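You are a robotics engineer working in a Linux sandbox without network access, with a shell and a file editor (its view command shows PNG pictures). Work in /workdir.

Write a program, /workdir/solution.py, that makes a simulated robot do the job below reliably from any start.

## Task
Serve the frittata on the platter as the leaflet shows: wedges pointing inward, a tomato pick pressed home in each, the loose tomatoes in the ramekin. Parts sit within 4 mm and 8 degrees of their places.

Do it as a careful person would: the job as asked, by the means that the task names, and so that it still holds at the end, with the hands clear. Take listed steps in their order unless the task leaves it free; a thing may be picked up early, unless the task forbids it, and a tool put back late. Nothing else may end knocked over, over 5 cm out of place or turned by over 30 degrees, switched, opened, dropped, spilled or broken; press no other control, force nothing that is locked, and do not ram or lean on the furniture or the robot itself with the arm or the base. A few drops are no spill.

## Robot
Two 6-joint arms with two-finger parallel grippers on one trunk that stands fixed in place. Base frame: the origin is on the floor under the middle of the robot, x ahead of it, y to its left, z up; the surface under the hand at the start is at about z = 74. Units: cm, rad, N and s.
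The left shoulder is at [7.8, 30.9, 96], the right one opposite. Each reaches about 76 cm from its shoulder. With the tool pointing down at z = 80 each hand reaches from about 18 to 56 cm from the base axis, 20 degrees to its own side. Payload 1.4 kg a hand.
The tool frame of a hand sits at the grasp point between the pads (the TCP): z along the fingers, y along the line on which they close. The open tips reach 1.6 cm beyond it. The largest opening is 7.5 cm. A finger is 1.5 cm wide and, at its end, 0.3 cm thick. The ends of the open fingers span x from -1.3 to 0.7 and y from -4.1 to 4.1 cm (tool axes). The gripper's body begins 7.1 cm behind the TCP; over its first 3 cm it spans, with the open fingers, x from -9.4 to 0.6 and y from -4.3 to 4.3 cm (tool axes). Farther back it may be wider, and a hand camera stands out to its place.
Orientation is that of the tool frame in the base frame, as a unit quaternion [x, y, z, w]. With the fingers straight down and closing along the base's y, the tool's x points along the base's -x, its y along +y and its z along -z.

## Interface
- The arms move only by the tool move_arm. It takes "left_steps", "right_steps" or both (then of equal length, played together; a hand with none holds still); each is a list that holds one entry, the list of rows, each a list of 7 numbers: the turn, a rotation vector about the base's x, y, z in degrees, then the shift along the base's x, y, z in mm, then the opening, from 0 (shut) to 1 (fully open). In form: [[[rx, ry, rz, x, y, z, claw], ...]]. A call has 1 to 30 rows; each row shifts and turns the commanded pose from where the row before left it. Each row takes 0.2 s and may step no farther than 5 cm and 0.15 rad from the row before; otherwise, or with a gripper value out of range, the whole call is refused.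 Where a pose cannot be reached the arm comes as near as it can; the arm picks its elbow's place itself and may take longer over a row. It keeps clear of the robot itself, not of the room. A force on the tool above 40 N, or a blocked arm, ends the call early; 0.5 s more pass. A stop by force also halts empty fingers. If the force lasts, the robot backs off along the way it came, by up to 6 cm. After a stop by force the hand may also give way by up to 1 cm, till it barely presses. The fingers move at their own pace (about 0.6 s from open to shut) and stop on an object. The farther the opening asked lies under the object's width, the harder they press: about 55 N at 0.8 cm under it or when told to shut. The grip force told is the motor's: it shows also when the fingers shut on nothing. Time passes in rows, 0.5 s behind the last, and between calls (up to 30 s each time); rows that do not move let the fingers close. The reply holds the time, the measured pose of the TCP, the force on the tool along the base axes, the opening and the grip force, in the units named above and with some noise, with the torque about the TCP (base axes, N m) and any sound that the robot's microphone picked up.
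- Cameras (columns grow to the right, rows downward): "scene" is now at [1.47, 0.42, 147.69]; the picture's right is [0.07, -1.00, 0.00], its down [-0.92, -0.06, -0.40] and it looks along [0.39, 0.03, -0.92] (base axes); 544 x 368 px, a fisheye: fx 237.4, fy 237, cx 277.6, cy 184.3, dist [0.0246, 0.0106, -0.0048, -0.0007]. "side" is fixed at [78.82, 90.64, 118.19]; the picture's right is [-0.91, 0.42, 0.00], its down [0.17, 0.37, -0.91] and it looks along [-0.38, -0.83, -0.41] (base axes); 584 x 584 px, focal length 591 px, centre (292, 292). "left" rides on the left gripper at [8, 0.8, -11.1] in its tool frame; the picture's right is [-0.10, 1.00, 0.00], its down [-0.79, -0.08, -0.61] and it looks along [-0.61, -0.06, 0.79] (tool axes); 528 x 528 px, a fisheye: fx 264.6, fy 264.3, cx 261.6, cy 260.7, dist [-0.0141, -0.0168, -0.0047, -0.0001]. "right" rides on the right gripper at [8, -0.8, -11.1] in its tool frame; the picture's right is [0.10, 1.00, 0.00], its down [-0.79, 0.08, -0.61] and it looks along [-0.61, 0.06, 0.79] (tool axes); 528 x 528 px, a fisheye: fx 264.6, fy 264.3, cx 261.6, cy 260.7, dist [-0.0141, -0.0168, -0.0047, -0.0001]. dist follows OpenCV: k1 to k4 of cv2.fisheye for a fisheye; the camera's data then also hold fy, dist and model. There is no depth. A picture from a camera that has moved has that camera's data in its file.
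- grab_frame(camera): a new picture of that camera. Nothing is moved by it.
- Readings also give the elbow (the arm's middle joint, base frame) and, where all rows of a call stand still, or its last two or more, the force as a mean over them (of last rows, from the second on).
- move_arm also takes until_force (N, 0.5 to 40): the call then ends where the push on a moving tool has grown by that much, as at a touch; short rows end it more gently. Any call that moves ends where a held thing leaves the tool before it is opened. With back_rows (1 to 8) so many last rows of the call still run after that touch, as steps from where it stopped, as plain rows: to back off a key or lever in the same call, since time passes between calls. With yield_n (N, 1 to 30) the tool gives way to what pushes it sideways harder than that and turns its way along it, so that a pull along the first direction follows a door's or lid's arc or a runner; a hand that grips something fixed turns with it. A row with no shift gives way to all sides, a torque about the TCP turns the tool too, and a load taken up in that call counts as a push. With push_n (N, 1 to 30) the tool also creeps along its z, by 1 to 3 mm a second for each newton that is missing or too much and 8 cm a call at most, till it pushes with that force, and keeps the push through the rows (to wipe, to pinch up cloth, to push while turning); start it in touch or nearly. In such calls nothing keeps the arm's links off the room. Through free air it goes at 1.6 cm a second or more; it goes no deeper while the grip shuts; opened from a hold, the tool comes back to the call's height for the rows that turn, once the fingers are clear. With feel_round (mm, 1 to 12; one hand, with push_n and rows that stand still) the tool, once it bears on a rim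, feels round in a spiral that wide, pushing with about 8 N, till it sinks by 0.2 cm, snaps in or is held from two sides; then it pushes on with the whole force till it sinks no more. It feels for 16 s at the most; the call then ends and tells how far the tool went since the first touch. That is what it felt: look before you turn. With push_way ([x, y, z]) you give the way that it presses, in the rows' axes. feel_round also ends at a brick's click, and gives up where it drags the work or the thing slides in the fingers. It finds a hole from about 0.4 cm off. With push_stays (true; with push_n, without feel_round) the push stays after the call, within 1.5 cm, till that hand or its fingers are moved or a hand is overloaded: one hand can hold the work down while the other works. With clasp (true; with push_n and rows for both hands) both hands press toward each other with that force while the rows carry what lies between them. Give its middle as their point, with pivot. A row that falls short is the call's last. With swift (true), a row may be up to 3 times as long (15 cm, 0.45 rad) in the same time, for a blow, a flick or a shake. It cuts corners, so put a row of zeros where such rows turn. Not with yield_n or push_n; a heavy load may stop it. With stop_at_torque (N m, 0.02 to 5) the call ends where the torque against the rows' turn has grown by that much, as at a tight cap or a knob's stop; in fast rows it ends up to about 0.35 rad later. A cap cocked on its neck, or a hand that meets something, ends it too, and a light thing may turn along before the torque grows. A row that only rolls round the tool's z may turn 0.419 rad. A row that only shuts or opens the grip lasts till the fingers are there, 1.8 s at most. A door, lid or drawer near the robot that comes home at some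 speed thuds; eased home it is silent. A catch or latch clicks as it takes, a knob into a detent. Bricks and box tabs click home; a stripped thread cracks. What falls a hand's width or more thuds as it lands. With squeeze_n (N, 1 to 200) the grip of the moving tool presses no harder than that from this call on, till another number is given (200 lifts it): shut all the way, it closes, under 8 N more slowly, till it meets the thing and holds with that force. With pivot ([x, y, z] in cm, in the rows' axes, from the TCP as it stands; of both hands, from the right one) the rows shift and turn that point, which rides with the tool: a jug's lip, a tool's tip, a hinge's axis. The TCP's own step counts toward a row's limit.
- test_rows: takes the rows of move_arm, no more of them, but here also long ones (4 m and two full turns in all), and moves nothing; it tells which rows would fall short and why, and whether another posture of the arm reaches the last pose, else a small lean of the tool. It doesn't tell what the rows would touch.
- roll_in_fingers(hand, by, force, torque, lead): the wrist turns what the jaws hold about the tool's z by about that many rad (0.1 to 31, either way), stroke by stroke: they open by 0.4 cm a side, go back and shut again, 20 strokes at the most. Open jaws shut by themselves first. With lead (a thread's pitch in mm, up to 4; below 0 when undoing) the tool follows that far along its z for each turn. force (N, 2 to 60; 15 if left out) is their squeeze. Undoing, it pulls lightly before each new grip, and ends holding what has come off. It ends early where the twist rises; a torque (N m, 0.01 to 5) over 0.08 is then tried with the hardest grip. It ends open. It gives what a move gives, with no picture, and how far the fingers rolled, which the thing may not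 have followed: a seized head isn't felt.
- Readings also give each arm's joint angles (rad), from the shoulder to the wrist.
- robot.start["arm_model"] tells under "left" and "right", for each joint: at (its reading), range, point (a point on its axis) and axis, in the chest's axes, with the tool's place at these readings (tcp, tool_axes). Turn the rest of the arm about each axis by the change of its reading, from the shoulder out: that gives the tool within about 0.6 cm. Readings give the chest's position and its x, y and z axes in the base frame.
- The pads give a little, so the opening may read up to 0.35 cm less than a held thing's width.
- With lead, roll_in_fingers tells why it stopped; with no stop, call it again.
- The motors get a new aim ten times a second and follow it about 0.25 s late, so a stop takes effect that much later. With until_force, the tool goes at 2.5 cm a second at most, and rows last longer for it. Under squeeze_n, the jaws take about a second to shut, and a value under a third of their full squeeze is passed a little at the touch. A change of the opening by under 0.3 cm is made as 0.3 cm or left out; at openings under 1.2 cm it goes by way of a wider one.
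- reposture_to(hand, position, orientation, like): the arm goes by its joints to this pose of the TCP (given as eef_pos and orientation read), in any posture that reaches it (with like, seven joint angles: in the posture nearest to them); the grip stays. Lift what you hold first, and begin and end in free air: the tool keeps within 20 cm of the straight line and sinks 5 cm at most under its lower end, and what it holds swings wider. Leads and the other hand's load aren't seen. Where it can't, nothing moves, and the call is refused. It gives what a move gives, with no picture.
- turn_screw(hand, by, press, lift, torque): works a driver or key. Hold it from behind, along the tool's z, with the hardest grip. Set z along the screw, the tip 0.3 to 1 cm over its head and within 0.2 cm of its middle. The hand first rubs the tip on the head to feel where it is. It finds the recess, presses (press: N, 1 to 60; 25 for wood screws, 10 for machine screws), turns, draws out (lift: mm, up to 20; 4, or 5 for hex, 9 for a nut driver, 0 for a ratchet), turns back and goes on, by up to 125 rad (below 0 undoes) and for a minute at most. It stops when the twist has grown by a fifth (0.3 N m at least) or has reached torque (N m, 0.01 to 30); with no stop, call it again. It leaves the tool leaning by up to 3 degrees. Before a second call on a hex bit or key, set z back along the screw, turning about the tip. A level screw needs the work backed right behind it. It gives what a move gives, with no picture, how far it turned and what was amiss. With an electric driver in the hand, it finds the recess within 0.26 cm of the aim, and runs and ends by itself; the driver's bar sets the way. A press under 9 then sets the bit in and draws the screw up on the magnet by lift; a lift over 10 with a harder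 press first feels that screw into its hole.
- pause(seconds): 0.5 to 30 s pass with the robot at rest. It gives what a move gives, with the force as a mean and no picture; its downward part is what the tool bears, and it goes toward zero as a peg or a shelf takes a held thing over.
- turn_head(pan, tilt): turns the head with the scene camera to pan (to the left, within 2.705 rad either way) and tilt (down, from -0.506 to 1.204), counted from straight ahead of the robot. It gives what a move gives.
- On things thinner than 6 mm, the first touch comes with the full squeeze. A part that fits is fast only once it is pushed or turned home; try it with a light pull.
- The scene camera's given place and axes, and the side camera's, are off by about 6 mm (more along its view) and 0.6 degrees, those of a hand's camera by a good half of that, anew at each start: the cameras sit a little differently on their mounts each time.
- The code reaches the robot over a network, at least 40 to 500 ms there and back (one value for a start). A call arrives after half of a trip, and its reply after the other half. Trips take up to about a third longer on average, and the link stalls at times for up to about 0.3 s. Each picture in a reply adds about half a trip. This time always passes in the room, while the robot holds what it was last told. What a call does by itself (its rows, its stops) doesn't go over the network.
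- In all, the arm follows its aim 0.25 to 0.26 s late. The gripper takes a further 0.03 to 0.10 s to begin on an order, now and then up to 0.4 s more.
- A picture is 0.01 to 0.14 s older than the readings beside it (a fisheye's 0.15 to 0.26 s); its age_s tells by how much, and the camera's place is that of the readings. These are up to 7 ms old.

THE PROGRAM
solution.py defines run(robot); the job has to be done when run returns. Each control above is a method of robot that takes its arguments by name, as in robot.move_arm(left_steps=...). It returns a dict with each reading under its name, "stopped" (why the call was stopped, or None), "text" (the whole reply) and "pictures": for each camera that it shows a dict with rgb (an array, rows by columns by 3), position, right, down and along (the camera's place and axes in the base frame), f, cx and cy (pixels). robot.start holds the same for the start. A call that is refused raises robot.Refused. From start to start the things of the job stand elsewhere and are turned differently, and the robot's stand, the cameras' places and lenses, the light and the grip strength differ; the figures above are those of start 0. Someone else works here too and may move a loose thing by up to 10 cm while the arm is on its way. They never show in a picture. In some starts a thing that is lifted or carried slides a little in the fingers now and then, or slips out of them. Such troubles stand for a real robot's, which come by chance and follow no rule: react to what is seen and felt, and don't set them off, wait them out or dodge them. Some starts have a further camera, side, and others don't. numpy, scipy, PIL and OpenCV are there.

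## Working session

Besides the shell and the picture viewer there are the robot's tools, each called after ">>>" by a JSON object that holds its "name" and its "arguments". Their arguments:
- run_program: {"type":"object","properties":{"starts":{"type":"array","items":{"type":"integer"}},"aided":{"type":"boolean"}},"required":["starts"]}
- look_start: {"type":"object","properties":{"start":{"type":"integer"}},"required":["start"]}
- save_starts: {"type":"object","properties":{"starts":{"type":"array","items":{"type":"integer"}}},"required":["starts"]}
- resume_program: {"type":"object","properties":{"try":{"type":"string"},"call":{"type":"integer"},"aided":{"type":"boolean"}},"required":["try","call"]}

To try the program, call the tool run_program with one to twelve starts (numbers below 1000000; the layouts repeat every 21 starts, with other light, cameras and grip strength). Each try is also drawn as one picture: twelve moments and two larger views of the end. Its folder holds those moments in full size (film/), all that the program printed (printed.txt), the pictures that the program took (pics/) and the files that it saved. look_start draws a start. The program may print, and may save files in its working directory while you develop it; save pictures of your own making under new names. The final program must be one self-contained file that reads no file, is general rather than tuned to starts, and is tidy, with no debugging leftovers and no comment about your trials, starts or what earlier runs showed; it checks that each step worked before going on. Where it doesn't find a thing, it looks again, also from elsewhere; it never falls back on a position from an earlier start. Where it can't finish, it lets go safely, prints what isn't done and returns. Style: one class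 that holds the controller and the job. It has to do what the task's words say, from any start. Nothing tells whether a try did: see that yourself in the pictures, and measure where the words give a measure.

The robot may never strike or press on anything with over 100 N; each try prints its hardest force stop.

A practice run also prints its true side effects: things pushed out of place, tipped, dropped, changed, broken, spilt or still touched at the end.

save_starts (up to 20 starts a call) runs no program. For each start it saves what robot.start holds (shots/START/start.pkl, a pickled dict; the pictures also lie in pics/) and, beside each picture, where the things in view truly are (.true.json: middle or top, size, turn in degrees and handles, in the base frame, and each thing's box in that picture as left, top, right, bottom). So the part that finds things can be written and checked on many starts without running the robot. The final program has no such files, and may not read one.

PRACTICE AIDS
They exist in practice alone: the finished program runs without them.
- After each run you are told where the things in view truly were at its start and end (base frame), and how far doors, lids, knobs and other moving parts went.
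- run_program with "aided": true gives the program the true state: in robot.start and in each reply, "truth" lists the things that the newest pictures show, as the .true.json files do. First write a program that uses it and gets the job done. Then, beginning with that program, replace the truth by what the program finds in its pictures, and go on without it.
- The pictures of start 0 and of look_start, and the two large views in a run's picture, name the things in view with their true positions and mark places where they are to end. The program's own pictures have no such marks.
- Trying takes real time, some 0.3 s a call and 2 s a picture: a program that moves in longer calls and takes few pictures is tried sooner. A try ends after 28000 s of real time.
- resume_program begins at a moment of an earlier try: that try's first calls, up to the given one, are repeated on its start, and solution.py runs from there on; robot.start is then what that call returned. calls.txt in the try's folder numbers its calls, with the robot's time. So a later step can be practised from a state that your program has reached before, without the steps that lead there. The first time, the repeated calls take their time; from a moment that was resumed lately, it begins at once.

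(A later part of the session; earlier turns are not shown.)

```bash
cd /workdir; cat src/b_wfind.py src/c_room.py src/e_motion.py
```

```text
# ---------------------------------------------------------------- finding things

CELL = 0.4
MAP = np.stack(np.meshgrid(np.arange(18, 90, CELL), np.arange(-64, 74, CELL), [TABLE], indexing="ij"), -1)[:, :, 0]
COUNTS = {"platter": 1, "board": 1, "holder": 1, "tray": 1, "ramekin": 1, "tomato": 4, "wedge": 6, "pick": 6}
FIXTURES = ("platter", "board", "holder", "tray")
# The heights above the table at which the origin of a thing lies when it rests flat.
RESTS = {"ramekin": (0, FLOOR), "tomato": (1.19,), "pick": (1.19,), "wedge": (1.3, 1.3 + FLOOR, 2.5)}
ON_ITS_SIDE = about(0, np.pi / 2) @ about(2, deg(15.6))
YAWS = about(2, deg(np.arange(0, 360, 10)))
# How a kind is searched for: the levels at which the views are merged, the heights of its origin, its rotations.
SEARCHES = {
    "platter": ((1.0,), (0,), YAWS[:1]), "ramekin": ((1.0, 2.6), (0,), YAWS[:1]), "board": ((1.1,), (0,), YAWS[:18]),
    "holder": ((2.3,), (0,), YAWS[:18]), "tray": ((0.5,), (0,), YAWS[:18]),
    "tomato": ((1.2, 2.0, 2.8, 3.6), (1.2, 2.0, 2.8), YAWS[:1]),
    "wedge": ((0.7, 1.9, 3.1, 4.3), (1.3, 2.5), np.concatenate([YAWS, YAWS @ ON_ITS_SIDE])),
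}


def tie(thing, tilt, yaw, aside, height, anchor=None):
    """Says how well the pose of a thing is known."""
    thing.anchor = thing.pose if anchor is None else anchor
    thing.hold = np.diag(np.array([tilt, tilt, yaw, aside, aside, height]) ** -2.0)
    return thing


def make_thing(kind, frame):
    thing = Record(kind=kind, pose=frame, match=0.0, shown=0)
    return tie(thing, *{"wedge": (0.2, 0.3, 2, 0.8), "pick": (0.3, 0.3, 2, 0.8), "tomato": (0.01, 0.01, 2, 0.8),
                        "ramekin": (0.03, 0.01, 2, 0.4)}.get(kind, (0.002, 0.2, 3, 0.02)))


def let_rest(thing):
    """Ties a thing to the surface under it if it seems to lie flat on it."""
    rests = TABLE + np.array(RESTS.get(thing.kind, [0]))
    rest = rests[np.argmin(np.abs(rests - thing.pose[2, 3]))]
    round_thing = thing.kind in ("tomato", "pick")
    if abs(rest - thing.pose[2, 3]) < 0.22 and (round_thing or thing.pose[2, 2] > np.cos(deg(4))):
        level = rot(thing.pose) if round_thing else about(2, heading(thing.pose[:3, 0]))
        return tie(thing, 0.3 if round_thing else 0.003, 0.3, 2, 0.03, pose(level, [*thing.pose[:2, 3], rest]))
    return tie(thing, 0.3, 0.3, 2, 0.8)


def table_colour(views):
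    """The colour of the table in one camera; most of the near half of the map is bare."""
    colours = []
    for view in views:
        pixels, seen = in_sight(view, MAP[10:110:3, 50:290:3])
        colours.append(sample(view.colour, pixels[seen]))
    return np.median(np.concatenate(colours), 0)


def shares(views, points, tints, blockers=()):
    """For each tint, the share of the views that show it at each point; near and steep views count most."""
    totals, weights = np.zeros((len(tints),) + points.shape[:-1]), 1e-4
    for view in views:
        pixels, seen = in_sight(view, points, blockers)
        away, colour = points - pos(view.eye), sample(view.colour, pixels) - view.arm.table
        weight = seen * (np.abs(away[..., 2]) + 2) / norm(away) ** 2
        for total, tint in zip(totals, tints):
            total += weight * np.interp(colour @ TINTS[tint], RAMPS[tint], (0, 1)) * (tint != "green" or colour[..., 0] > -0.1)
        weights = weights + weight
    return totals / weights


def likely_poses(layers, kind, rotations, heights, least):
    """Poses at which a shape fills a volume of shares, with little around it: clusters of rivals, best first."""
    part = SHAPES[kind][0]
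    steps = CELL * np.arange(-int(part.size / CELL) - 4, int(part.size / CELL) + 5)
    patch = np.stack(np.meshgrid(steps, steps, [0], indexing="ij"), -1)[:, :, 0]
    frames, scores = [], []
    for rotation, height in itertools.product(rotations, heights):
        local = np.array([patch + (level - height) * UP for level in layers]) @ rotation
        depth = (local @ part.planes[:, :3].T + part.planes[:, 3]).max(-1)
        inside, around = (depth < 0) & (depth > -3), (depth > 0.2) & (depth < 1.3)
        around &= (np.array(list(layers)) > height + (part.points @ rotation[2]).min())[:, None, None]
        if inside.any():
            kernels = inside / inside.sum() - 0.8 * around / around.sum()
            scores.append(sum(cv2.filter2D(share, -1, kernel, borderType=cv2.BORDER_CONSTANT) for share, kernel in zip(layers.values(), kernels)))
            frames.append(pose(rotation, height * UP))
    scores, frames = np.array(scores), np.array(frames)
    best = scores.max(0)
    tops = np.argwhere((best == ndimage.maximum_filter(best, 7)) & (best > least))
    clusters = []
    for i, j in sorted(tops, key=lambda top: -best[tuple(top)]):
        window = np.s_[max(i - 5, 0):i + 6, max(j - 5, 0):j + 6]
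        local = scores[:, window[0], window[1]].reshape(len(frames), -1)
        rivals = []
        for k in np.argsort(-local.max(1)):
            frame = shifted(frames[k], MAP[window].reshape(-1, 3)[local[k].argmax()])
            if local[k].max() < 0.75 * best[i, j] or len(rivals) == 4:
                break
            if all(norm(twist_to(frame, rival) * [2, 2, 2, 0.6, 0.6, 1]) > 1 for rival in rivals):
                rivals.append(frame)
        clusters.append(rivals)
    return clusters


def pick_through(views, centre, blockers=()):
    """The pose of a pick with its tomato here that best explains the green around it, and how green that is."""
    yaw, rise = grid(deg(np.arange(0, 360, 10)), deg([-90, -65, -40, -15, 10, 35, 60, 90]))
    frames = pose(about(2, yaw) @ about(1, np.pi / 2 - rise), centre)
    red, green = shares(views, apply(frames, ring(1.1, -1.6, 12)), ("red", "green"), blockers).mean(-1)
    best = np.argmax(green + 0.3 * red)
    return frames[best], green[best]


def fitted(views, kind, frame, others):
    thing = make_thing(kind, frame)
    adjust(views, [thing], (4, 2, 1.2), others, reach=6)
    return thing


def candidates(views, kind, least=0.15):
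    """Clusters of poses at which the views suggest a thing of this kind."""
    levels, heights, rotations = SEARCHES[kind]
    layers = {level: shares(views, MAP + level * UP, [SHAPES[kind][0].tint])[0].astype(np.float32) for level in levels}
    return likely_poses(layers, kind, rotations, heights, least)


def find_things(views, known):
    """The things in the views that are not among the known ones, and the spots that were not made out."""
    things, doubts = list(known), []
    for kinds in (("ramekin",), ("wedge",), ("board",), ("holder",), ("tray",), ("tomato", "pick")):
        if not any(missing(things, kind) for kind in kinds):
            continue
        clusters = candidates(views, kinds[0], 0.1 if "pick" in kinds else 0.2)[:40 if "pick" in kinds else 4 + 2 * COUNTS[kinds[0]]]
        for least in (0.75, 0.6) if kinds[0] not in FIXTURES else (0.55, 0.35):
            for rivals in clusters:
                if not any(missing(things, kind) for kind in kinds) or taken(things, kinds[0], rivals[0]):
                    continue
                thing = max((fitted(views, kinds[0], frame, things) for frame in rivals), key=lambda t: t.match * t.shown ** 0.25)
                if "pick" in kinds:
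                    frame, green = pick_through(views, pos(thing.pose), parts_of(things))
                    thing = fitted(views, "pick", frame, things) if green > 0.25 else thing
                if plausible(views, thing, things, least):
                    things.append(let_rest(thing))
        if any(missing(things, kind) for kind in kinds):
            doubts += [pos(rivals[0]) for rivals in clusters if not taken(things, kinds[0], rivals[0])][:4]
    return things[len(known):], doubts


def missing(things, kind):
    return COUNTS[kind] - sum(thing.kind == kind for thing in things)


def taken(things, kind, frame):
    """Whether a thing of this kind would lie in one of the things."""
    middle = apply(frame, [SHAPES[kind][0].middle])
    return any(distance_to(thing, middle)[0] < (0.9 if kind in ("tomato", "pick") else 0.2) or
               (thing.kind == kind and norm(pos(thing.pose) - pos(frame)) < 0.6 * SHAPES[kind][0].size) for thing in things)


def plausible(views, thing, others, least):
    """Whether a fitted thing is wanted, lies on the edges, is filled with its tint and has a place of its own."""
    part = SHAPES[thing.kind][0]
    inner = apply(thing.pose, part.middle + 0.75 * (part.points - part.middle))
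    filled = shares(views, inner, [part.tint], parts_of(others))[0].mean() if thing.kind in ("wedge", "tomato") else 1
    return (missing(others, thing.kind) and thing.match > least * (0.8 if thing.kind == "pick" else 1) and thing.shown > 20
            and filled > 0.8 and -0.5 < apply(thing.pose, part.points)[:, 2].min() - TABLE < 4
            and not taken(others, thing.kind, thing.pose))


# ---------------------------------------------------------------- obstacles

TALL = 30.0
BODY_MIDDLE, BODY_HALF = np.array([0.0, 0.0, 80.0]), np.array([18.0, 46.5, 9.0])


def unknown_heights():
    """What is taken for granted before the survey: the room above the middle of the table is free."""
    return np.where((MAP[..., 0] > 72) | (MAP[..., 1] < -43.5), TALL, 8.0)


def distance_field(heights):
    """The distance to the nearest obstacle, up to 5 cm, in layers above the table."""
    levels = np.arange(0, TALL, CELL)
    flat = np.array([cv2.distanceTransform((heights <= z).astype(np.uint8), cv2.DIST_L2, 5) for z in levels])
    flat = np.clip((flat - 0.5) * CELL, 0, 5)
    field = flat.copy()
    for i in range(1, int(5 / CELL)):
        field[i:] = np.minimum(field[i:], np.hypot(flat[:-i], (i - 0.5) * CELL))
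    return np.moveaxis(field, 0, -1)


def room_around(field, things, points):
    """The distance from points to the table, the robot's body, the mapped obstacles and the things."""
    flat = points.reshape(-1, 3)
    room = ndimage.map_coordinates(field, ((flat - MAP[0, 0]) / CELL).T, order=1, mode="nearest")
    room = np.minimum(room, flat[:, 2] - TABLE)
    room = np.minimum(room, (np.abs(flat - BODY_MIDDLE) - BODY_HALF).max(1) - 1.5)
    low = np.flatnonzero(flat[:, 2] < TABLE + 14)
    for thing in things:
        span = max(norm(part.middle) + part.size for part in SHAPES[thing.kind]) + 5
        near = low[norm(flat[low] - pos(thing.pose)) < span]
        room[near] = np.minimum(room[near], distance_to(thing, flat[near]))
    return room.reshape(points.shape[:-1])


# ---------------------------------------------------------------- the controller and the job

HOME = {"left": pose(DOWNWARD, [29, 36, 97]), "right": pose(DOWNWARD, [29, -29, 97])}
# Postures of the survey: the TCP's place, then yaw, bank and tilt in degrees.
SURVEY = {
    "right": [(33, -33, 100, 15, -10, 35), (40, -9, 90, 15, 40, 45), (44, 2, 89, -25, -5, 40), (33, -22, 88, -40, 0, 0),
              (57, -27, 89, 0, -10, 30), (59, -31, 89, 5, -5, 20), (55, -11, 88, 75, 10, 40), (33, 1, 89, 70, -10, 15),
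              (48, -33, 91, 70, -10, -25), (48, -22, 87, 110, 0, -20), (33, -34, 88, 50, -10, -15)],
    "left": [(37, 46, 92, 10, 5, 10), (42, 8, 88, 0, -15, 45), (42, 9, 89, 65, 0, -20), (38, 18, 87, 40, 0, -25),
             (57, 20, 90, -20, -35, 30), (54, 40, 98, 0, -5, 25), (49, 42, 93, -25, -20, 30), (30, 46, 92, 0, -30, 35),
             (41, 22, 89, -75, 40, 45), (54, 40, 90, -80, 15, -25), (48, -1, 95, -90, 20, 10)],
}


class FrittataServer:
    """Drives both arms and does the job. A step that goes wrong raises RuntimeError and is tried anew."""

    def __init__(self, robot):
        self.robot, self.reply = robot, robot.start
        self.left, self.right = self.arms = [read_arm(robot.start, hand) for hand in HANDS]
        for arm in self.arms:
            arm.command = read_angles(arm, self.read_pose(arm))
            arm.seat = inverse(self.read_pose(arm)) @ camera_pose(robot.start["pictures"][arm.name])
            arm.way, arm.claw, arm.load = np.zeros(6), 1.0, None
            arm.lag, arm.lag_doubt = np.r_[LAG_MEAN.ravel(), np.zeros(6)], np.diag(np.r_[LAG_SPREAD, 2, 2, 2, 6, 6, 6] ** 2)
        self.take(robot.start)
        self.things, self.heights = [], unknown_heights()
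        self.field = distance_field(self.heights)

    # ------------------------------------------------------------ readings and commands

    def read_pose(self, arm):
        return pose(Rotation.from_quat(self.reply[arm.name + "_orientation"]).as_matrix(), self.reply[arm.name + "_eef_pos"])

    def take(self, reply):
        self.reply = reply
        for arm in self.arms:
            arm.reading, arm.gap = read_angles(arm, self.read_pose(arm)), reply[arm.name + "_finger_gap"]

    def other(self, arm):
        return self.right if arm is self.left else self.left

    def send(self, arms, commands, still=1, **options):
        """Plays a list of commanded joint angles for each arm; tells whether all of it ran."""
        paths = [np.clip([arm.command, *path], np.maximum(arm.low, [-9, -9, 0.05, -9, -9, -9]) + 0.005,
                         arm.high - 0.005) for arm, path in zip(arms, commands)]
        coarse = [tool_pose(arm, path) for arm, path in zip(arms, paths)]
        times = []
        for i in range(len(paths[0]) - 1):
            twists = np.array([twist_to(poses[i], poses[i + 1]) for poses in coarse])
            count = int(max(norm(twists[:, :3]).max() / 0.125, norm(twists[:, 3:]).max() / 4)) + 1
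            times += list(i + np.arange(1, count + 1) / count)
        rows = {}
        for arm, path in zip(arms, paths):
            fine = np.stack([np.interp(times, np.arange(len(path)), joint) for joint in path.T], -1)
            poses = tool_pose(arm, np.vstack([arm.command, fine]))
            steps = [twist_to(a, b) for a, b in zip(poses, poses[1:])] + [np.zeros(6)] * still
            rows[arm.name + "_steps"] = [np.r_[np.degrees(s[:3]), 10 * s[3:], arm.claw].tolist() for s in steps]
            arm.command = path[-1] if times else arm.command
        for first in range(0, len(times) + still, 30):
            self.take(self.robot.move_arm(**{key: [value[first:first + 30]] for key, value in rows.items()}, **options))
            if self.reply["stopped"] or "out of reach" in self.reply["text"]:
                self.lose_track(arms)
                return False
        return True

    def lose_track(self, arms):
        """After a stop the robot counts its rows from where the hand is."""
        for arm in self.arms if self.reply["stopped"] else arms:
            arm.command = arm.reading
            arm.lag[24:] = 0
            arm.lag_doubt[24:], arm.lag_doubt[:, 24:] = 0, 0
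            arm.lag_doubt[24:, 24:] = np.diag([2, 2, 2, 6, 6, 6]) ** 2 * (1 if self.reply["stopped"] else 25)

    def follow(self, arms, paths, touching=False, **options):
        """Leads the arms through true joint angles, with commands that allow for their flaws and their friction."""
        commands, ways = [], []
        for arm, path in zip(arms, paths):
            at, way, steps = true_angles(arm), np.zeros(6), []
            idle = arm.command - arm.reading - lag_terms(arm, arm.reading, way) @ arm.lag / 1e3
            for goal in path:
                moving = np.abs(goal - at) > 0.001
                way, at = np.where(moving, np.sign(goal - at), way), np.where(moving, goal, at)
                reading = at
                for _ in range(2):
                    reading = reading + at - true_angles(arm, reading, np.where(way, way, arm.way))
                steps.append(reading + lag_terms(arm, reading, way) @ arm.lag / 1e3 + np.where(way, 0, idle))
            commands.append(steps)
            ways.append(way)
        arrived = self.send(arms, commands, **options)
        for arm, way in zip(arms, ways):
            arm.way = np.where(way, way, arm.way)
            if arrived and not touching and way.any():
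                self.learn_lag(arm, way)
        if not arrived:
            raise RuntimeError(self.reply["stopped"] or "a pose was out of reach")

    @staticmethod
    def learn_lag(arm, way):
        """A Kalman step on how far the joints that moved trail their command."""
        terms = lag_terms(arm, arm.reading, way)[way != 0]
        surprise = (arm.command - arm.reading)[way != 0] * 1e3 - terms @ arm.lag
        arm.lag_doubt[24:, 24:] += np.diag([0.02] * 3 + [0.3] * 3)
        spread = terms @ arm.lag_doubt @ terms.T + 6 * np.eye(len(terms))
        if surprise @ np.linalg.solve(spread, surprise) > 60:
            arm.lag_doubt[24:, 24:] += np.diag([20] * 3 + [50] * 3) ** 2
            spread = terms @ arm.lag_doubt @ terms.T + 6 * np.eye(len(terms))
        gain = arm.lag_doubt @ terms.T @ np.linalg.inv(spread)
        arm.lag += gain @ surprise
        arm.lag_doubt -= gain @ terms @ arm.lag_doubt

    def swing(self, arm, *stations):
        """Goes through postures by the joints."""
        path, pace = [true_angles(arm)], 0.06 if arm.load else 0.09
        for station in stations:
            start = path[-1]
            path += [start + t * (station - start) for t in eased(int(4 + np.abs(station - start).max() / pace))]
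        self.follow([arm], [path[1:]])

    def look(self, arm):
        return make_view(self.robot.grab_frame(camera=arm.name)["pictures"][arm.name], arm, self.other(arm))
```

```bash
cd /workdir; cat dev/off.py dev/p4.py dev/p5.py dev/wrap_survey.py; cat sh.py tl.py; ls runs
```

```text
import sys,glob,pickle,json,time,copy; sys.path.insert(0,'/workdir'); sys.path.insert(0,'/workdir/dev')
from lib import *
from tl import sheet
np.set_printoptions(precision=2,suppress=True,linewidth=200)
def load(n):
    f=sorted(glob.glob(f'/workdir/runs/01[2-5]_start{n}/log.pkl'))[-1]; D=pickle.load(open(f,'rb'))
    arms=[read_arm(D['start'],h) for h in HANDS]; views=[]; truth=[]
    for d in D['log']:
        for a,st in zip(arms,d['arms']): vars(a).update({k:st[k] for k in('seat','reading','way','gap')})
        i=HANDS.index(d['hand']); views.append(make_view(d['pic'],arms[i],arms[1-i])); truth+=d.get('truth') or []
    for f in glob.glob(f'/workdir/shots/{n}/pics/*.true.json'): truth+=json.load(open(f))['things']
    T=[]
    for t in truth:
        if not any(norm(np.array(t['centre'])-u['centre'])<1 and t['name']==u['name'] for u in T): T.append(t)
    return D,arms,views,T
def gam(rgb): return (255*(np.clip(rgb[...,::-1],0,255)/255.)**.75).astype(np.uint8)
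def ortho(views,z=0,res=.15,med=True,box=(16,90,-64,70)):
    P=np.stack(np.meshgrid(np.arange(box[1],box[0],-res),np.arange(box[3],box[2],-res),[TABLE+z],indexing='ij'),-1)[:,:,0]; S=0;W=1e-9
    for v in views:
        px,seen=in_sight(v,P); d=P-pos(v.eye); w=(seen*(-d[...,2]/norm(d)**3*1e3)**2)[...,None]; S=S+w*sample(v.rgb,px); W=W+w
    return gam(S/W)
def draw(v,things=(),sight=(),k=2,mask=True):
    im=cv2.resize(gam(v.rgb),None,fx=k,fy=k,interpolation=cv2.INTER_CUBIC)
    if mask:
        m=cv2.resize((v.depth<1e3).astype(np.uint8),im.shape[1::-1],interpolation=0); im[cv2.morphologyEx(m,cv2.MORPH_GRADIENT,np.ones((2,2)))>0]=(255,0,255)
    for part,T in parts_of(things):
        P,_=outline(part,apply(inverse(T),pos(v.eye))); cv2.polylines(im,[np.int32((project(v,apply(T,P)).clip(-2000,2000)*k-.5)*16)],True,(255,255,0),1,cv2.LINE_AA,4)
    for *_,s in sight:
        if s.view is v:
            for g,st,e in zip(s.pixels,s.strength,misses(s)[0]): cv2.circle(im,tuple(np.int32((g*k-.5)*16)),20,(0,255,0) if st>.08 and abs(e)<1.2 else (0,0,255),-1,cv2.LINE_AA,4)
    return im

def topview(views,things,z=1.9,res=.12,box=(16,86,-60,56)):
    im=ortho(views,z,res,box=box)
    for t in things:
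        for part in SHAPES[t.kind]:
            P=apply(t.pose,part.points); uv=np.c_[(box[3]-P[:,1]),(box[1]-P[:,0])]/res; cv2.polylines(im,[cv2.convexHull(np.int32(uv*16))],True,(255,255,0) if t.pose[2,2]>.98 or t.kind!='wedge' else (0,0,255),1,cv2.LINE_AA,4)
        cv2.putText(im,'%.2f'%t.match,(int((box[3]-t.pose[1,3])/res)+8,int((box[1]-t.pose[0,3])/res)-8),0,.4,(255,0,0),1,cv2.LINE_AA)
    return im
from off import *
def perceive(n):
    D,arms,views,T=load(n); t=time.time()
    for a in arms: a.table=table_colour([v for v in views if v.arm is a])
    pl=make_thing('platter',candidates(views,'platter')[0][0]); adjust(views,[pl],(6,4,2.5,1.5),reach=30,arms=arms)
    things=[pl]+find_things(views,[pl])[0]
    for rep in range(2):
        S=adjust(views,[t for t in things if t.kind not in FIXTURES[1:]],(2,1.2,1) if rep==0 else (1,),[t for t in things if t.kind in FIXTURES[1:]],arms=arms)
        for th in things: let_rest(th)
    if len(things)<21: k=len(things); new,d=find_things(views,things); things+=new; print('   again',k,np.round(d,0).tolist())
    return D,arms,views,T,things,S,time.time()-t
def report(n,arms,T,things,dt):
    pr=[];miss=[]
    for t in T:
        k=t['name'].split()[-1]; c=np.array(t['centre'])-UP*{'platter':.8,'ramekin':1.7}.get(k,0); m=[th for th in things if th.kind==k and norm(pos(th.pose)-c)<2.5]
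        if m: pr.append((t,c,min(m,key=lambda th:norm(pos(th.pose)-c))))
        else: miss.append((k,t['centre']))
    A=np.array([pos(th.pose) for *_,th in pr]); B=np.array([c for _,c,_ in pr]); a,b=A-A.mean(0),B-B.mean(0); ang=np.arctan2((a[:,0]*b[:,1]-a[:,1]*b[:,0]).sum(),(a[:,:2]*b[:,:2]).sum()); e=a@about(2,ang).T-b; e[:,2]=A[:,2]-B[:,2]
    yw=[np.degrees(wrap(heading(th.pose[:3,0])+ang-deg(t['yaw']))) for t,_,th in pr if th.kind=='wedge']
    print(n,'%.0fs'%dt,len(things),'truth',len(T),'off',(A-B).mean(0),'ang %.1f scale %.3f'%(np.degrees(ang),np.sqrt((a**2).sum()/(b**2).sum())),'max',np.abs(e).max(0),'yaw %.1f'%np.abs(yw).max(),'minmatch',{k[:3]:round(float(min([t.match for t in things if t.kind==k],default=0)),2) for k in COUNTS},miss or '')
if __name__=='__main__':
  for n in map(int,sys.argv[1:]):
    D,arms,views,T,things,S,dt=perceive(n); report(n,arms,T,things,dt)
    cv2.imwrite(f'/workdir/v/top{n}.png',topview(views,things))
    for v in views: del v.colour
    pickle.dump((arms,views,things,T),open(f'/workdir/dev/w{n}.pkl','wb'))
from off import *
def reload(n):
    arms,views,things,T=pickle.load(open(f'/workdir/dev/w{n}.pkl','rb'))
    for v in views:
        red, green, blue = cv2.split(np.log(cv2.GaussianBlur(v.rgb.astype(np.float32), (0, 0), 0.7) + 4)); v.colour=cv2.merge([(red + green) / 2 - blue, red - green, (red + green + blue) / 3])
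    return arms,views,things,T
def stat(tag,arms,views,S):
    e=np.concatenate([misses(s)[0][s.strength>.1] for *_,s in S]); sl=np.array([v.slack for v in views])
    print(tag,'med %.3f'%np.median(abs(e)),'slack',np.sqrt((sl**2).mean(0))*1e3,'chi',((sl/JOINT_SLACK)**2).sum().round(0),[(((a.flaws-FLAW_MEAN)/FLAW_SPREAD)**2).sum().round(0) for a in arms])
    for a in arms: print('    ',np.round(a.flaws*np.r_[[1e3]*21,[10]*6],1).tolist())
if __name__=='__main__':
  for n in (4,10,2):
    arms,views,things,T=reload(n); use=[t for t in things if t.kind in('platter','tomato','pick','ramekin') or t.kind=='wedge' and t.match>.75]; oth=[t for t in things if not any(t is u for u in use)]
    for r in range(2): S=adjust(views,use,(1,1),oth,arms=arms)
    print(n,pos(things[0].pose)); stat('free',arms,views,S)
    for t in T:
        k=t['name'].split()[-1]; c=np.array(t['centre'])-UP*{'platter':.8,'ramekin':1.7}.get(k,0); m=[th for th in use if th.kind==k and norm(pos(th.pose)-c)<3.6]
        if m: th=min(m,key=lambda th:norm(pos(th.pose)-c)); th.anchor=pose(rot(th.pose),c); th.hold[3:,3:]=np.eye(3)/.002**2
    from lib import *
    S=adjust(views,use,(1.5,1,1,1),oth,arms=arms); stat('true',arms,views,S)


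import pickle, copy
def run(robot):
    s = FrittataServer(robot); log = []
    def shot(arm):
        r = robot.grab_frame(camera=arm.name); p = r["pictures"][arm.name]
        log.append(dict(truth=r.get("truth"), hand=arm.name, pic=p, arms=copy.deepcopy([vars(a) for a in s.arms])))
    try:
        for arm in s.arms: s.swing(arm, joint_angles(arm, HOME[arm.name]))
        for arm in s.arms[::-1]:
            es = []
            for spec in SURVEY[arm.name]:
                T = pose(tool_rotation(*deg(spec[3:])), spec[:3]); s.swing(arm, joint_angles(arm, T)); shot(arm)
                es.append(round(float(norm(pos(true_pose(arm)) - pos(T))), 1))
            s.swing(arm, joint_angles(arm, HOME[arm.name])); print(es)
    finally:
        pickle.dump(dict(log=log, start={k: v for k, v in robot.start.items()}, arms=[vars(a) for a in s.arms]), open('log.pkl', 'wb'))
import sys,glob,cv2,numpy as np
from tl import sheet
run=sorted(glob.glob('runs/%s*'%sys.argv[1]))[-1]; fs=[f for f in sorted(glob.glob(run+'/pics/*.png')) if '/000_' not in f]
a=sys.argv[2:]; o=dict(x.split('=') for x in a)
if 'cam' in o: fs=[f for f in fs if o['cam'] in f.split('/')[-1]]
if 'i' in o: fs=[fs[i] for i in eval('list(%s)'%o['i']) if i<len(fs)]
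ims=[]
for f in fs:
    im=cv2.imread(f)
    if 'side' in f and 'sc' in o: x0,y0,x1,y1=eval(o['sc']); im=im[y0:y1,x0:x1]
    elif 'c' in o and 'side' not in f and 'scene' not in f: x0,y0,x1,y1=eval(o['c']); im=im[y0:y1,x0:x1]
    ims.append((255*(im/255.)**float(o.get('g',.75))).astype(np.uint8))
sheet(ims,int(o.get('n',4)),'v/a.png',w=int(o.get('w',400)),labels=[f.split('/')[-1][:-4] for f in fs]); print(len(fs))
import sys,cv2,numpy as np
def crop(f,x0,y0,x1,y1,s,out):
    im=cv2.imread(f)[y0:y1,x0:x1]
    cv2.imwrite(out,cv2.resize(im,None,fx=s,fy=s,interpolation=cv2.INTER_CUBIC))
def sheet(fs,cols,out,w=None,labels=None):
    ims=[cv2.imread(f) if isinstance(f,str) else f for f in fs]
    if w: ims=[cv2.resize(i,(w,int(i.shape[0]*w/i.shape[1])),interpolation=cv2.INTER_AREA if w<i.shape[1] else cv2.INTER_CUBIC) for i in ims]
    H=max(i.shape[0] for i in ims);W=max(i.shape[1] for i in ims)
    rows=(len(ims)+cols-1)//cols
    S=np.zeros((rows*H,cols*W,3),np.uint8)
    for k,i in enumerate(ims):
        r,c=divmod(k,cols);S[r*H:r*H+i.shape[0],c*W:c*W+i.shape[1]]=i
        if labels: cv2.putText(S,str(labels[k]),(c*W+4,r*H+16),0,0.55,(0,255,0),2)
    cv2.imwrite(out,S)
002_start1
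003_start0
004_start0
005_start0
005_start2
006_start0
007_start0
008_start0
008_start2
009_start0
010_start0
011_start0
012_start0
012_start4
013_start1
013_start10
013_start2
013_start3
013_start5
013_start6
013_start7
013_start8
013_start9
```

```bash
cd /workdir; cat dev/b2.py | head -330
```

```text
from vis1 import *
import time
H=('left','right')
def grasp_R(z,x):
    z=unit(z); x=unit(np.asarray(x,float)-z*np.dot(x,z)); return np.c_[x,np.cross(z,x),z]
def pol(az,el=0):
    a,e=np.radians([az,el]); return np.array([np.cos(a)*np.cos(e),np.sin(a)*np.cos(e),np.sin(e)])
class B:
    def __init__(s,robot,M=None):
        s.r=robot; s.last=dict(robot.start); d0=pickle.load(open('/workdir/shots/0/start.pkl','rb'))
        s.k={h:Kin(d0,h) for h in H}; s.M=M or pickle.load(open('/workdir/dev/M0.pkl','rb'))
        s.cmd={h:s.pose(h) for h in H}; s.claw={h:1. for h in H}; s.log=[]; s.pics=[]
        s.fx={h:np.r_[np.array([[.5,6,0,0],[-2,9,-.4,2.4],[-3,11,0,1.5],[0,17,0,3],[0,17,0,0],[0,14,0,0.]]).ravel(),np.zeros(6)] for h in H}; s.fP={h:np.diag(np.r_[[2,3,.3,.4]*6,[2]*3,[6]*3])**2 for h in H}; s.dir={h:np.zeros(6) for h in H}; s.truth=robot.start.get('truth')
    def pose(s,h): return T4(Rot.from_quat(s.last[h+'_orientation']).as_matrix(),s.last[h+'_eef_pos'])
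    def ik(s,h,T): return s.k[h].ik(T[:3,:3],T[:3,3])
    def q(s,h): return s.ik(h,s.pose(h))[0]
    def qc(s,h): return s.ik(h,s.cmd[h])[0]
    def err(s,h,q):
        x=s.M[h][1]; return x[:6]+x[12:18]*gtorque(s.k[h],q)+x[18:24]*s.dir[h]
    def true(s,h):
        q=s.q(h); return s.k[h].fk(q+s.err(h,q))
    def solve(s,h,T):
        qt,m,l=s.ik(h,T); q=qt
        if m<.05 or l<0: print('UNREACH',h,T[:3,3],m,l)
        for _ in range(3): q=qt-s.err(h,q)
        return q
    def send(s,h,qs,claw=None,still=0,**kw):
        if claw is not None: s.claw[h]=claw
        C=s.cmd[h]; rows=[]; k=s.k[h]; prev=s.qc(h)
        for q in qs:
            q=np.clip(q,k.lo+.005,k.hi-.005); q[2]=max(q[2],.06); n=1
            while True:
                Ts=[k.fk(prev+(q-prev)*i/n) for i in range(n+1)]
                if all(np.linalg.norm(a[:3,3]-b[:3,3])<4.5 and np.linalg.norm(logR(a[:3,:3]@b[:3,:3].T))<.145 for a,b in zip(Ts,Ts[1:])): break
                n+=1
            for T in Ts[1:]:
                rows.append([float(x) for x in [*np.degrees(logR(T[:3,:3]@C[:3,:3].T)),*(10*(T[:3,3]-C[:3,3])),s.claw[h]]]); C=T
            prev=q
        rows+=[[0.]*6+[float(s.claw[h])]]*still
        while rows:
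            s.last=s.r.move_arm(**{h+'_steps':[rows[:30]]},**kw); rows=rows[30:]
            for ln in s.last['text'].split('\n'):
                if not ln.startswith(('clock','left_','right_','chest','head pan','left joints allow','right joints allow','stops so far')): print('  TEXT',s.last['clock'],ln[:400])
            if s.last['stopped']: print('STOP',s.last['stopped'],'|',s.last['text'][:300]); C=s.pose(h); break
            if 'out of reach' in s.last['text']: raise RuntimeError('short')
        s.cmd[h]=C
        if s.last.get('truth'): s.truth=s.last['truth']
    def jac(s,h,q,local=(0,0,0)):
        k=s.k[h]; T=k.fk(q); U=[k.fk(q+d) for d in np.eye(6)*1e-4]
        return np.array([np.r_[(tf(u,local)-tf(T,local))/100,logR(T[:3,:3].T@u[:3,:3])] for u in U]).T*1e4
    def phi(s,h,q,d):
        t=gtorque(s.k[h],q); A=np.zeros((6,30))
        for j in range(6): A[j,4*j:4*j+4]=1,d[j],t[j],d[j]*abs(t[j])
        J=s.jac(h,q); A[:,24:]=np.linalg.solve(J.T@J+1e-5*np.eye(6),J.T); return A
    def follow(s,h,qs,still=1,touch=False,**kw):
        q=q0=s.q(h); lag=s.qc(h)-q; out=[]; d=np.zeros(6); keep=lag-s.phi(h,q,d)@s.fx[h]/1e3
        for w in qs:
            e=w-q; mv=np.abs(e)>.001; d=np.where(mv,np.sign(e),d); lag=s.phi(h,w,d)@s.fx[h]/1e3+np.where(d!=0,0,keep); q=np.where(mv,w,q); out.append(q+lag)
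        s.send(h,out,still=still,**kw); q1=s.q(h); L=(s.qc(h)-q1)*1e3
        s.dir[h]=np.where(d!=0,d,s.dir[h]); s.log.append(dict(h=h,q0=q0,qt=q,q=q1,qc=s.qc(h),d=d,n=len(qs),F=s.last[h+'_ft_force'],touch=touch,e=s.k[h].fk(q1)[:3,3]-s.k[h].fk(q)[:3,3]))
        if not s.last['stopped'] and not touch and d.any():
            A=s.phi(h,q1,d)[d!=0]; P=s.fP[h]; P[24:,24:]+=np.diag([.02]*3+[.3]*3); r=L[d!=0]-A@s.fx[h]; S=A@P@A.T+6*np.eye(len(A))
            if r@np.linalg.solve(S,r)>60: print('resync',h,r); P[24:,24:]+=np.diag([20]*3+[50]*3)**2; S=A@P@A.T+6*np.eye(len(A))
            K=P@A.T@np.linalg.inv(S); s.fx[h]+=K@r; P-=K@A@P
    def press(s,h,force,local,n=4,**kw):
        dq=s.jac(h,s.q(h),local)[:3].T@force/[80,80,80,10,10,10]; q=s.qc(h); s.send(h,[q+dq*(i+1)/n for i in range(n)],still=2,**kw)
    def ease(s,n):
        t=np.arange(1,n+1)/n; return 1-(1-t)**2*(1+2*t)
    def jmove(s,h,T,**kw):
        q0=s.q(h); q=s.solve(h,T); n=int(4+np.abs(q-q0).max()/.08); s.follow(h,[q0+(q-q0)*x for x in s.ease(n)],**kw)
    def line(s,h,T,step=2.,**kw):
        C=s.true(h); d=T[:3,3]-C[:3,3]; w=logR(T[:3,:3]@C[:3,:3].T); n=int(3+max(np.linalg.norm(d)/step,np.linalg.norm(w)/.08))
        s.follow(h,[s.solve(h,T4(rv(w*x)@C[:3,:3],C[:3,3]+d*x)) for x in s.ease(n)],**kw)
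    def see(s,h): return view(s.grab(h),s.M)
    def settle(s,h,T,tol=.15,n=2):
        es=[]
        for i in range(n+1):
            e=s.true(h)[:3,3]-T[:3,3]; es.append(round(float(np.linalg.norm(e)),2))
            if es[-1]<tol or i==n: break
            s.line(h,T)
        return es
    def grip(s,h,claw,force=None,still=1):
        s.send(h,[],claw=claw,still=still,**({} if force is None else dict(squeeze_n=force))); return s.last[h+'_finger_gap'],s.last[h+'_gripper_force']
    def grab(s,c):
        r=s.r.grab_frame(camera=c)
        d=dict(cam=c,pic=r['pictures'][c],truth=r.get('truth'),read={k:v for k,v in s.last.items() if k not in('pictures','truth','text','arm_model')})
        if c in s.cmd: d['qc']=s.qc(c); d['q']=s.q(c); d['T']=s.true(c)
        if r.get('truth'): s.truth=r['truth']
        s.pics.append(d); return d
    def thing(s,name,near):
        t=min([t for t in s.truth if name in t['name']],key=lambda t:np.linalg.norm(np.array(t['centre'])-near)); return np.array(t['centre']),t['yaw'],t['tilt']
    def save(s): pickle.dump(dict(log=s.log,pics=s.pics,start=dict(s.r.start)),open('log.pkl','wb'))
def up(T,d): return T4(T[:3,:3],T[:3,3]+(np.array([0,0,d]) if np.isscalar(d) else d))
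def at(R,p,local=(.3,0,1.6)): return T4(R,np.array(p,float)-R@local)
```

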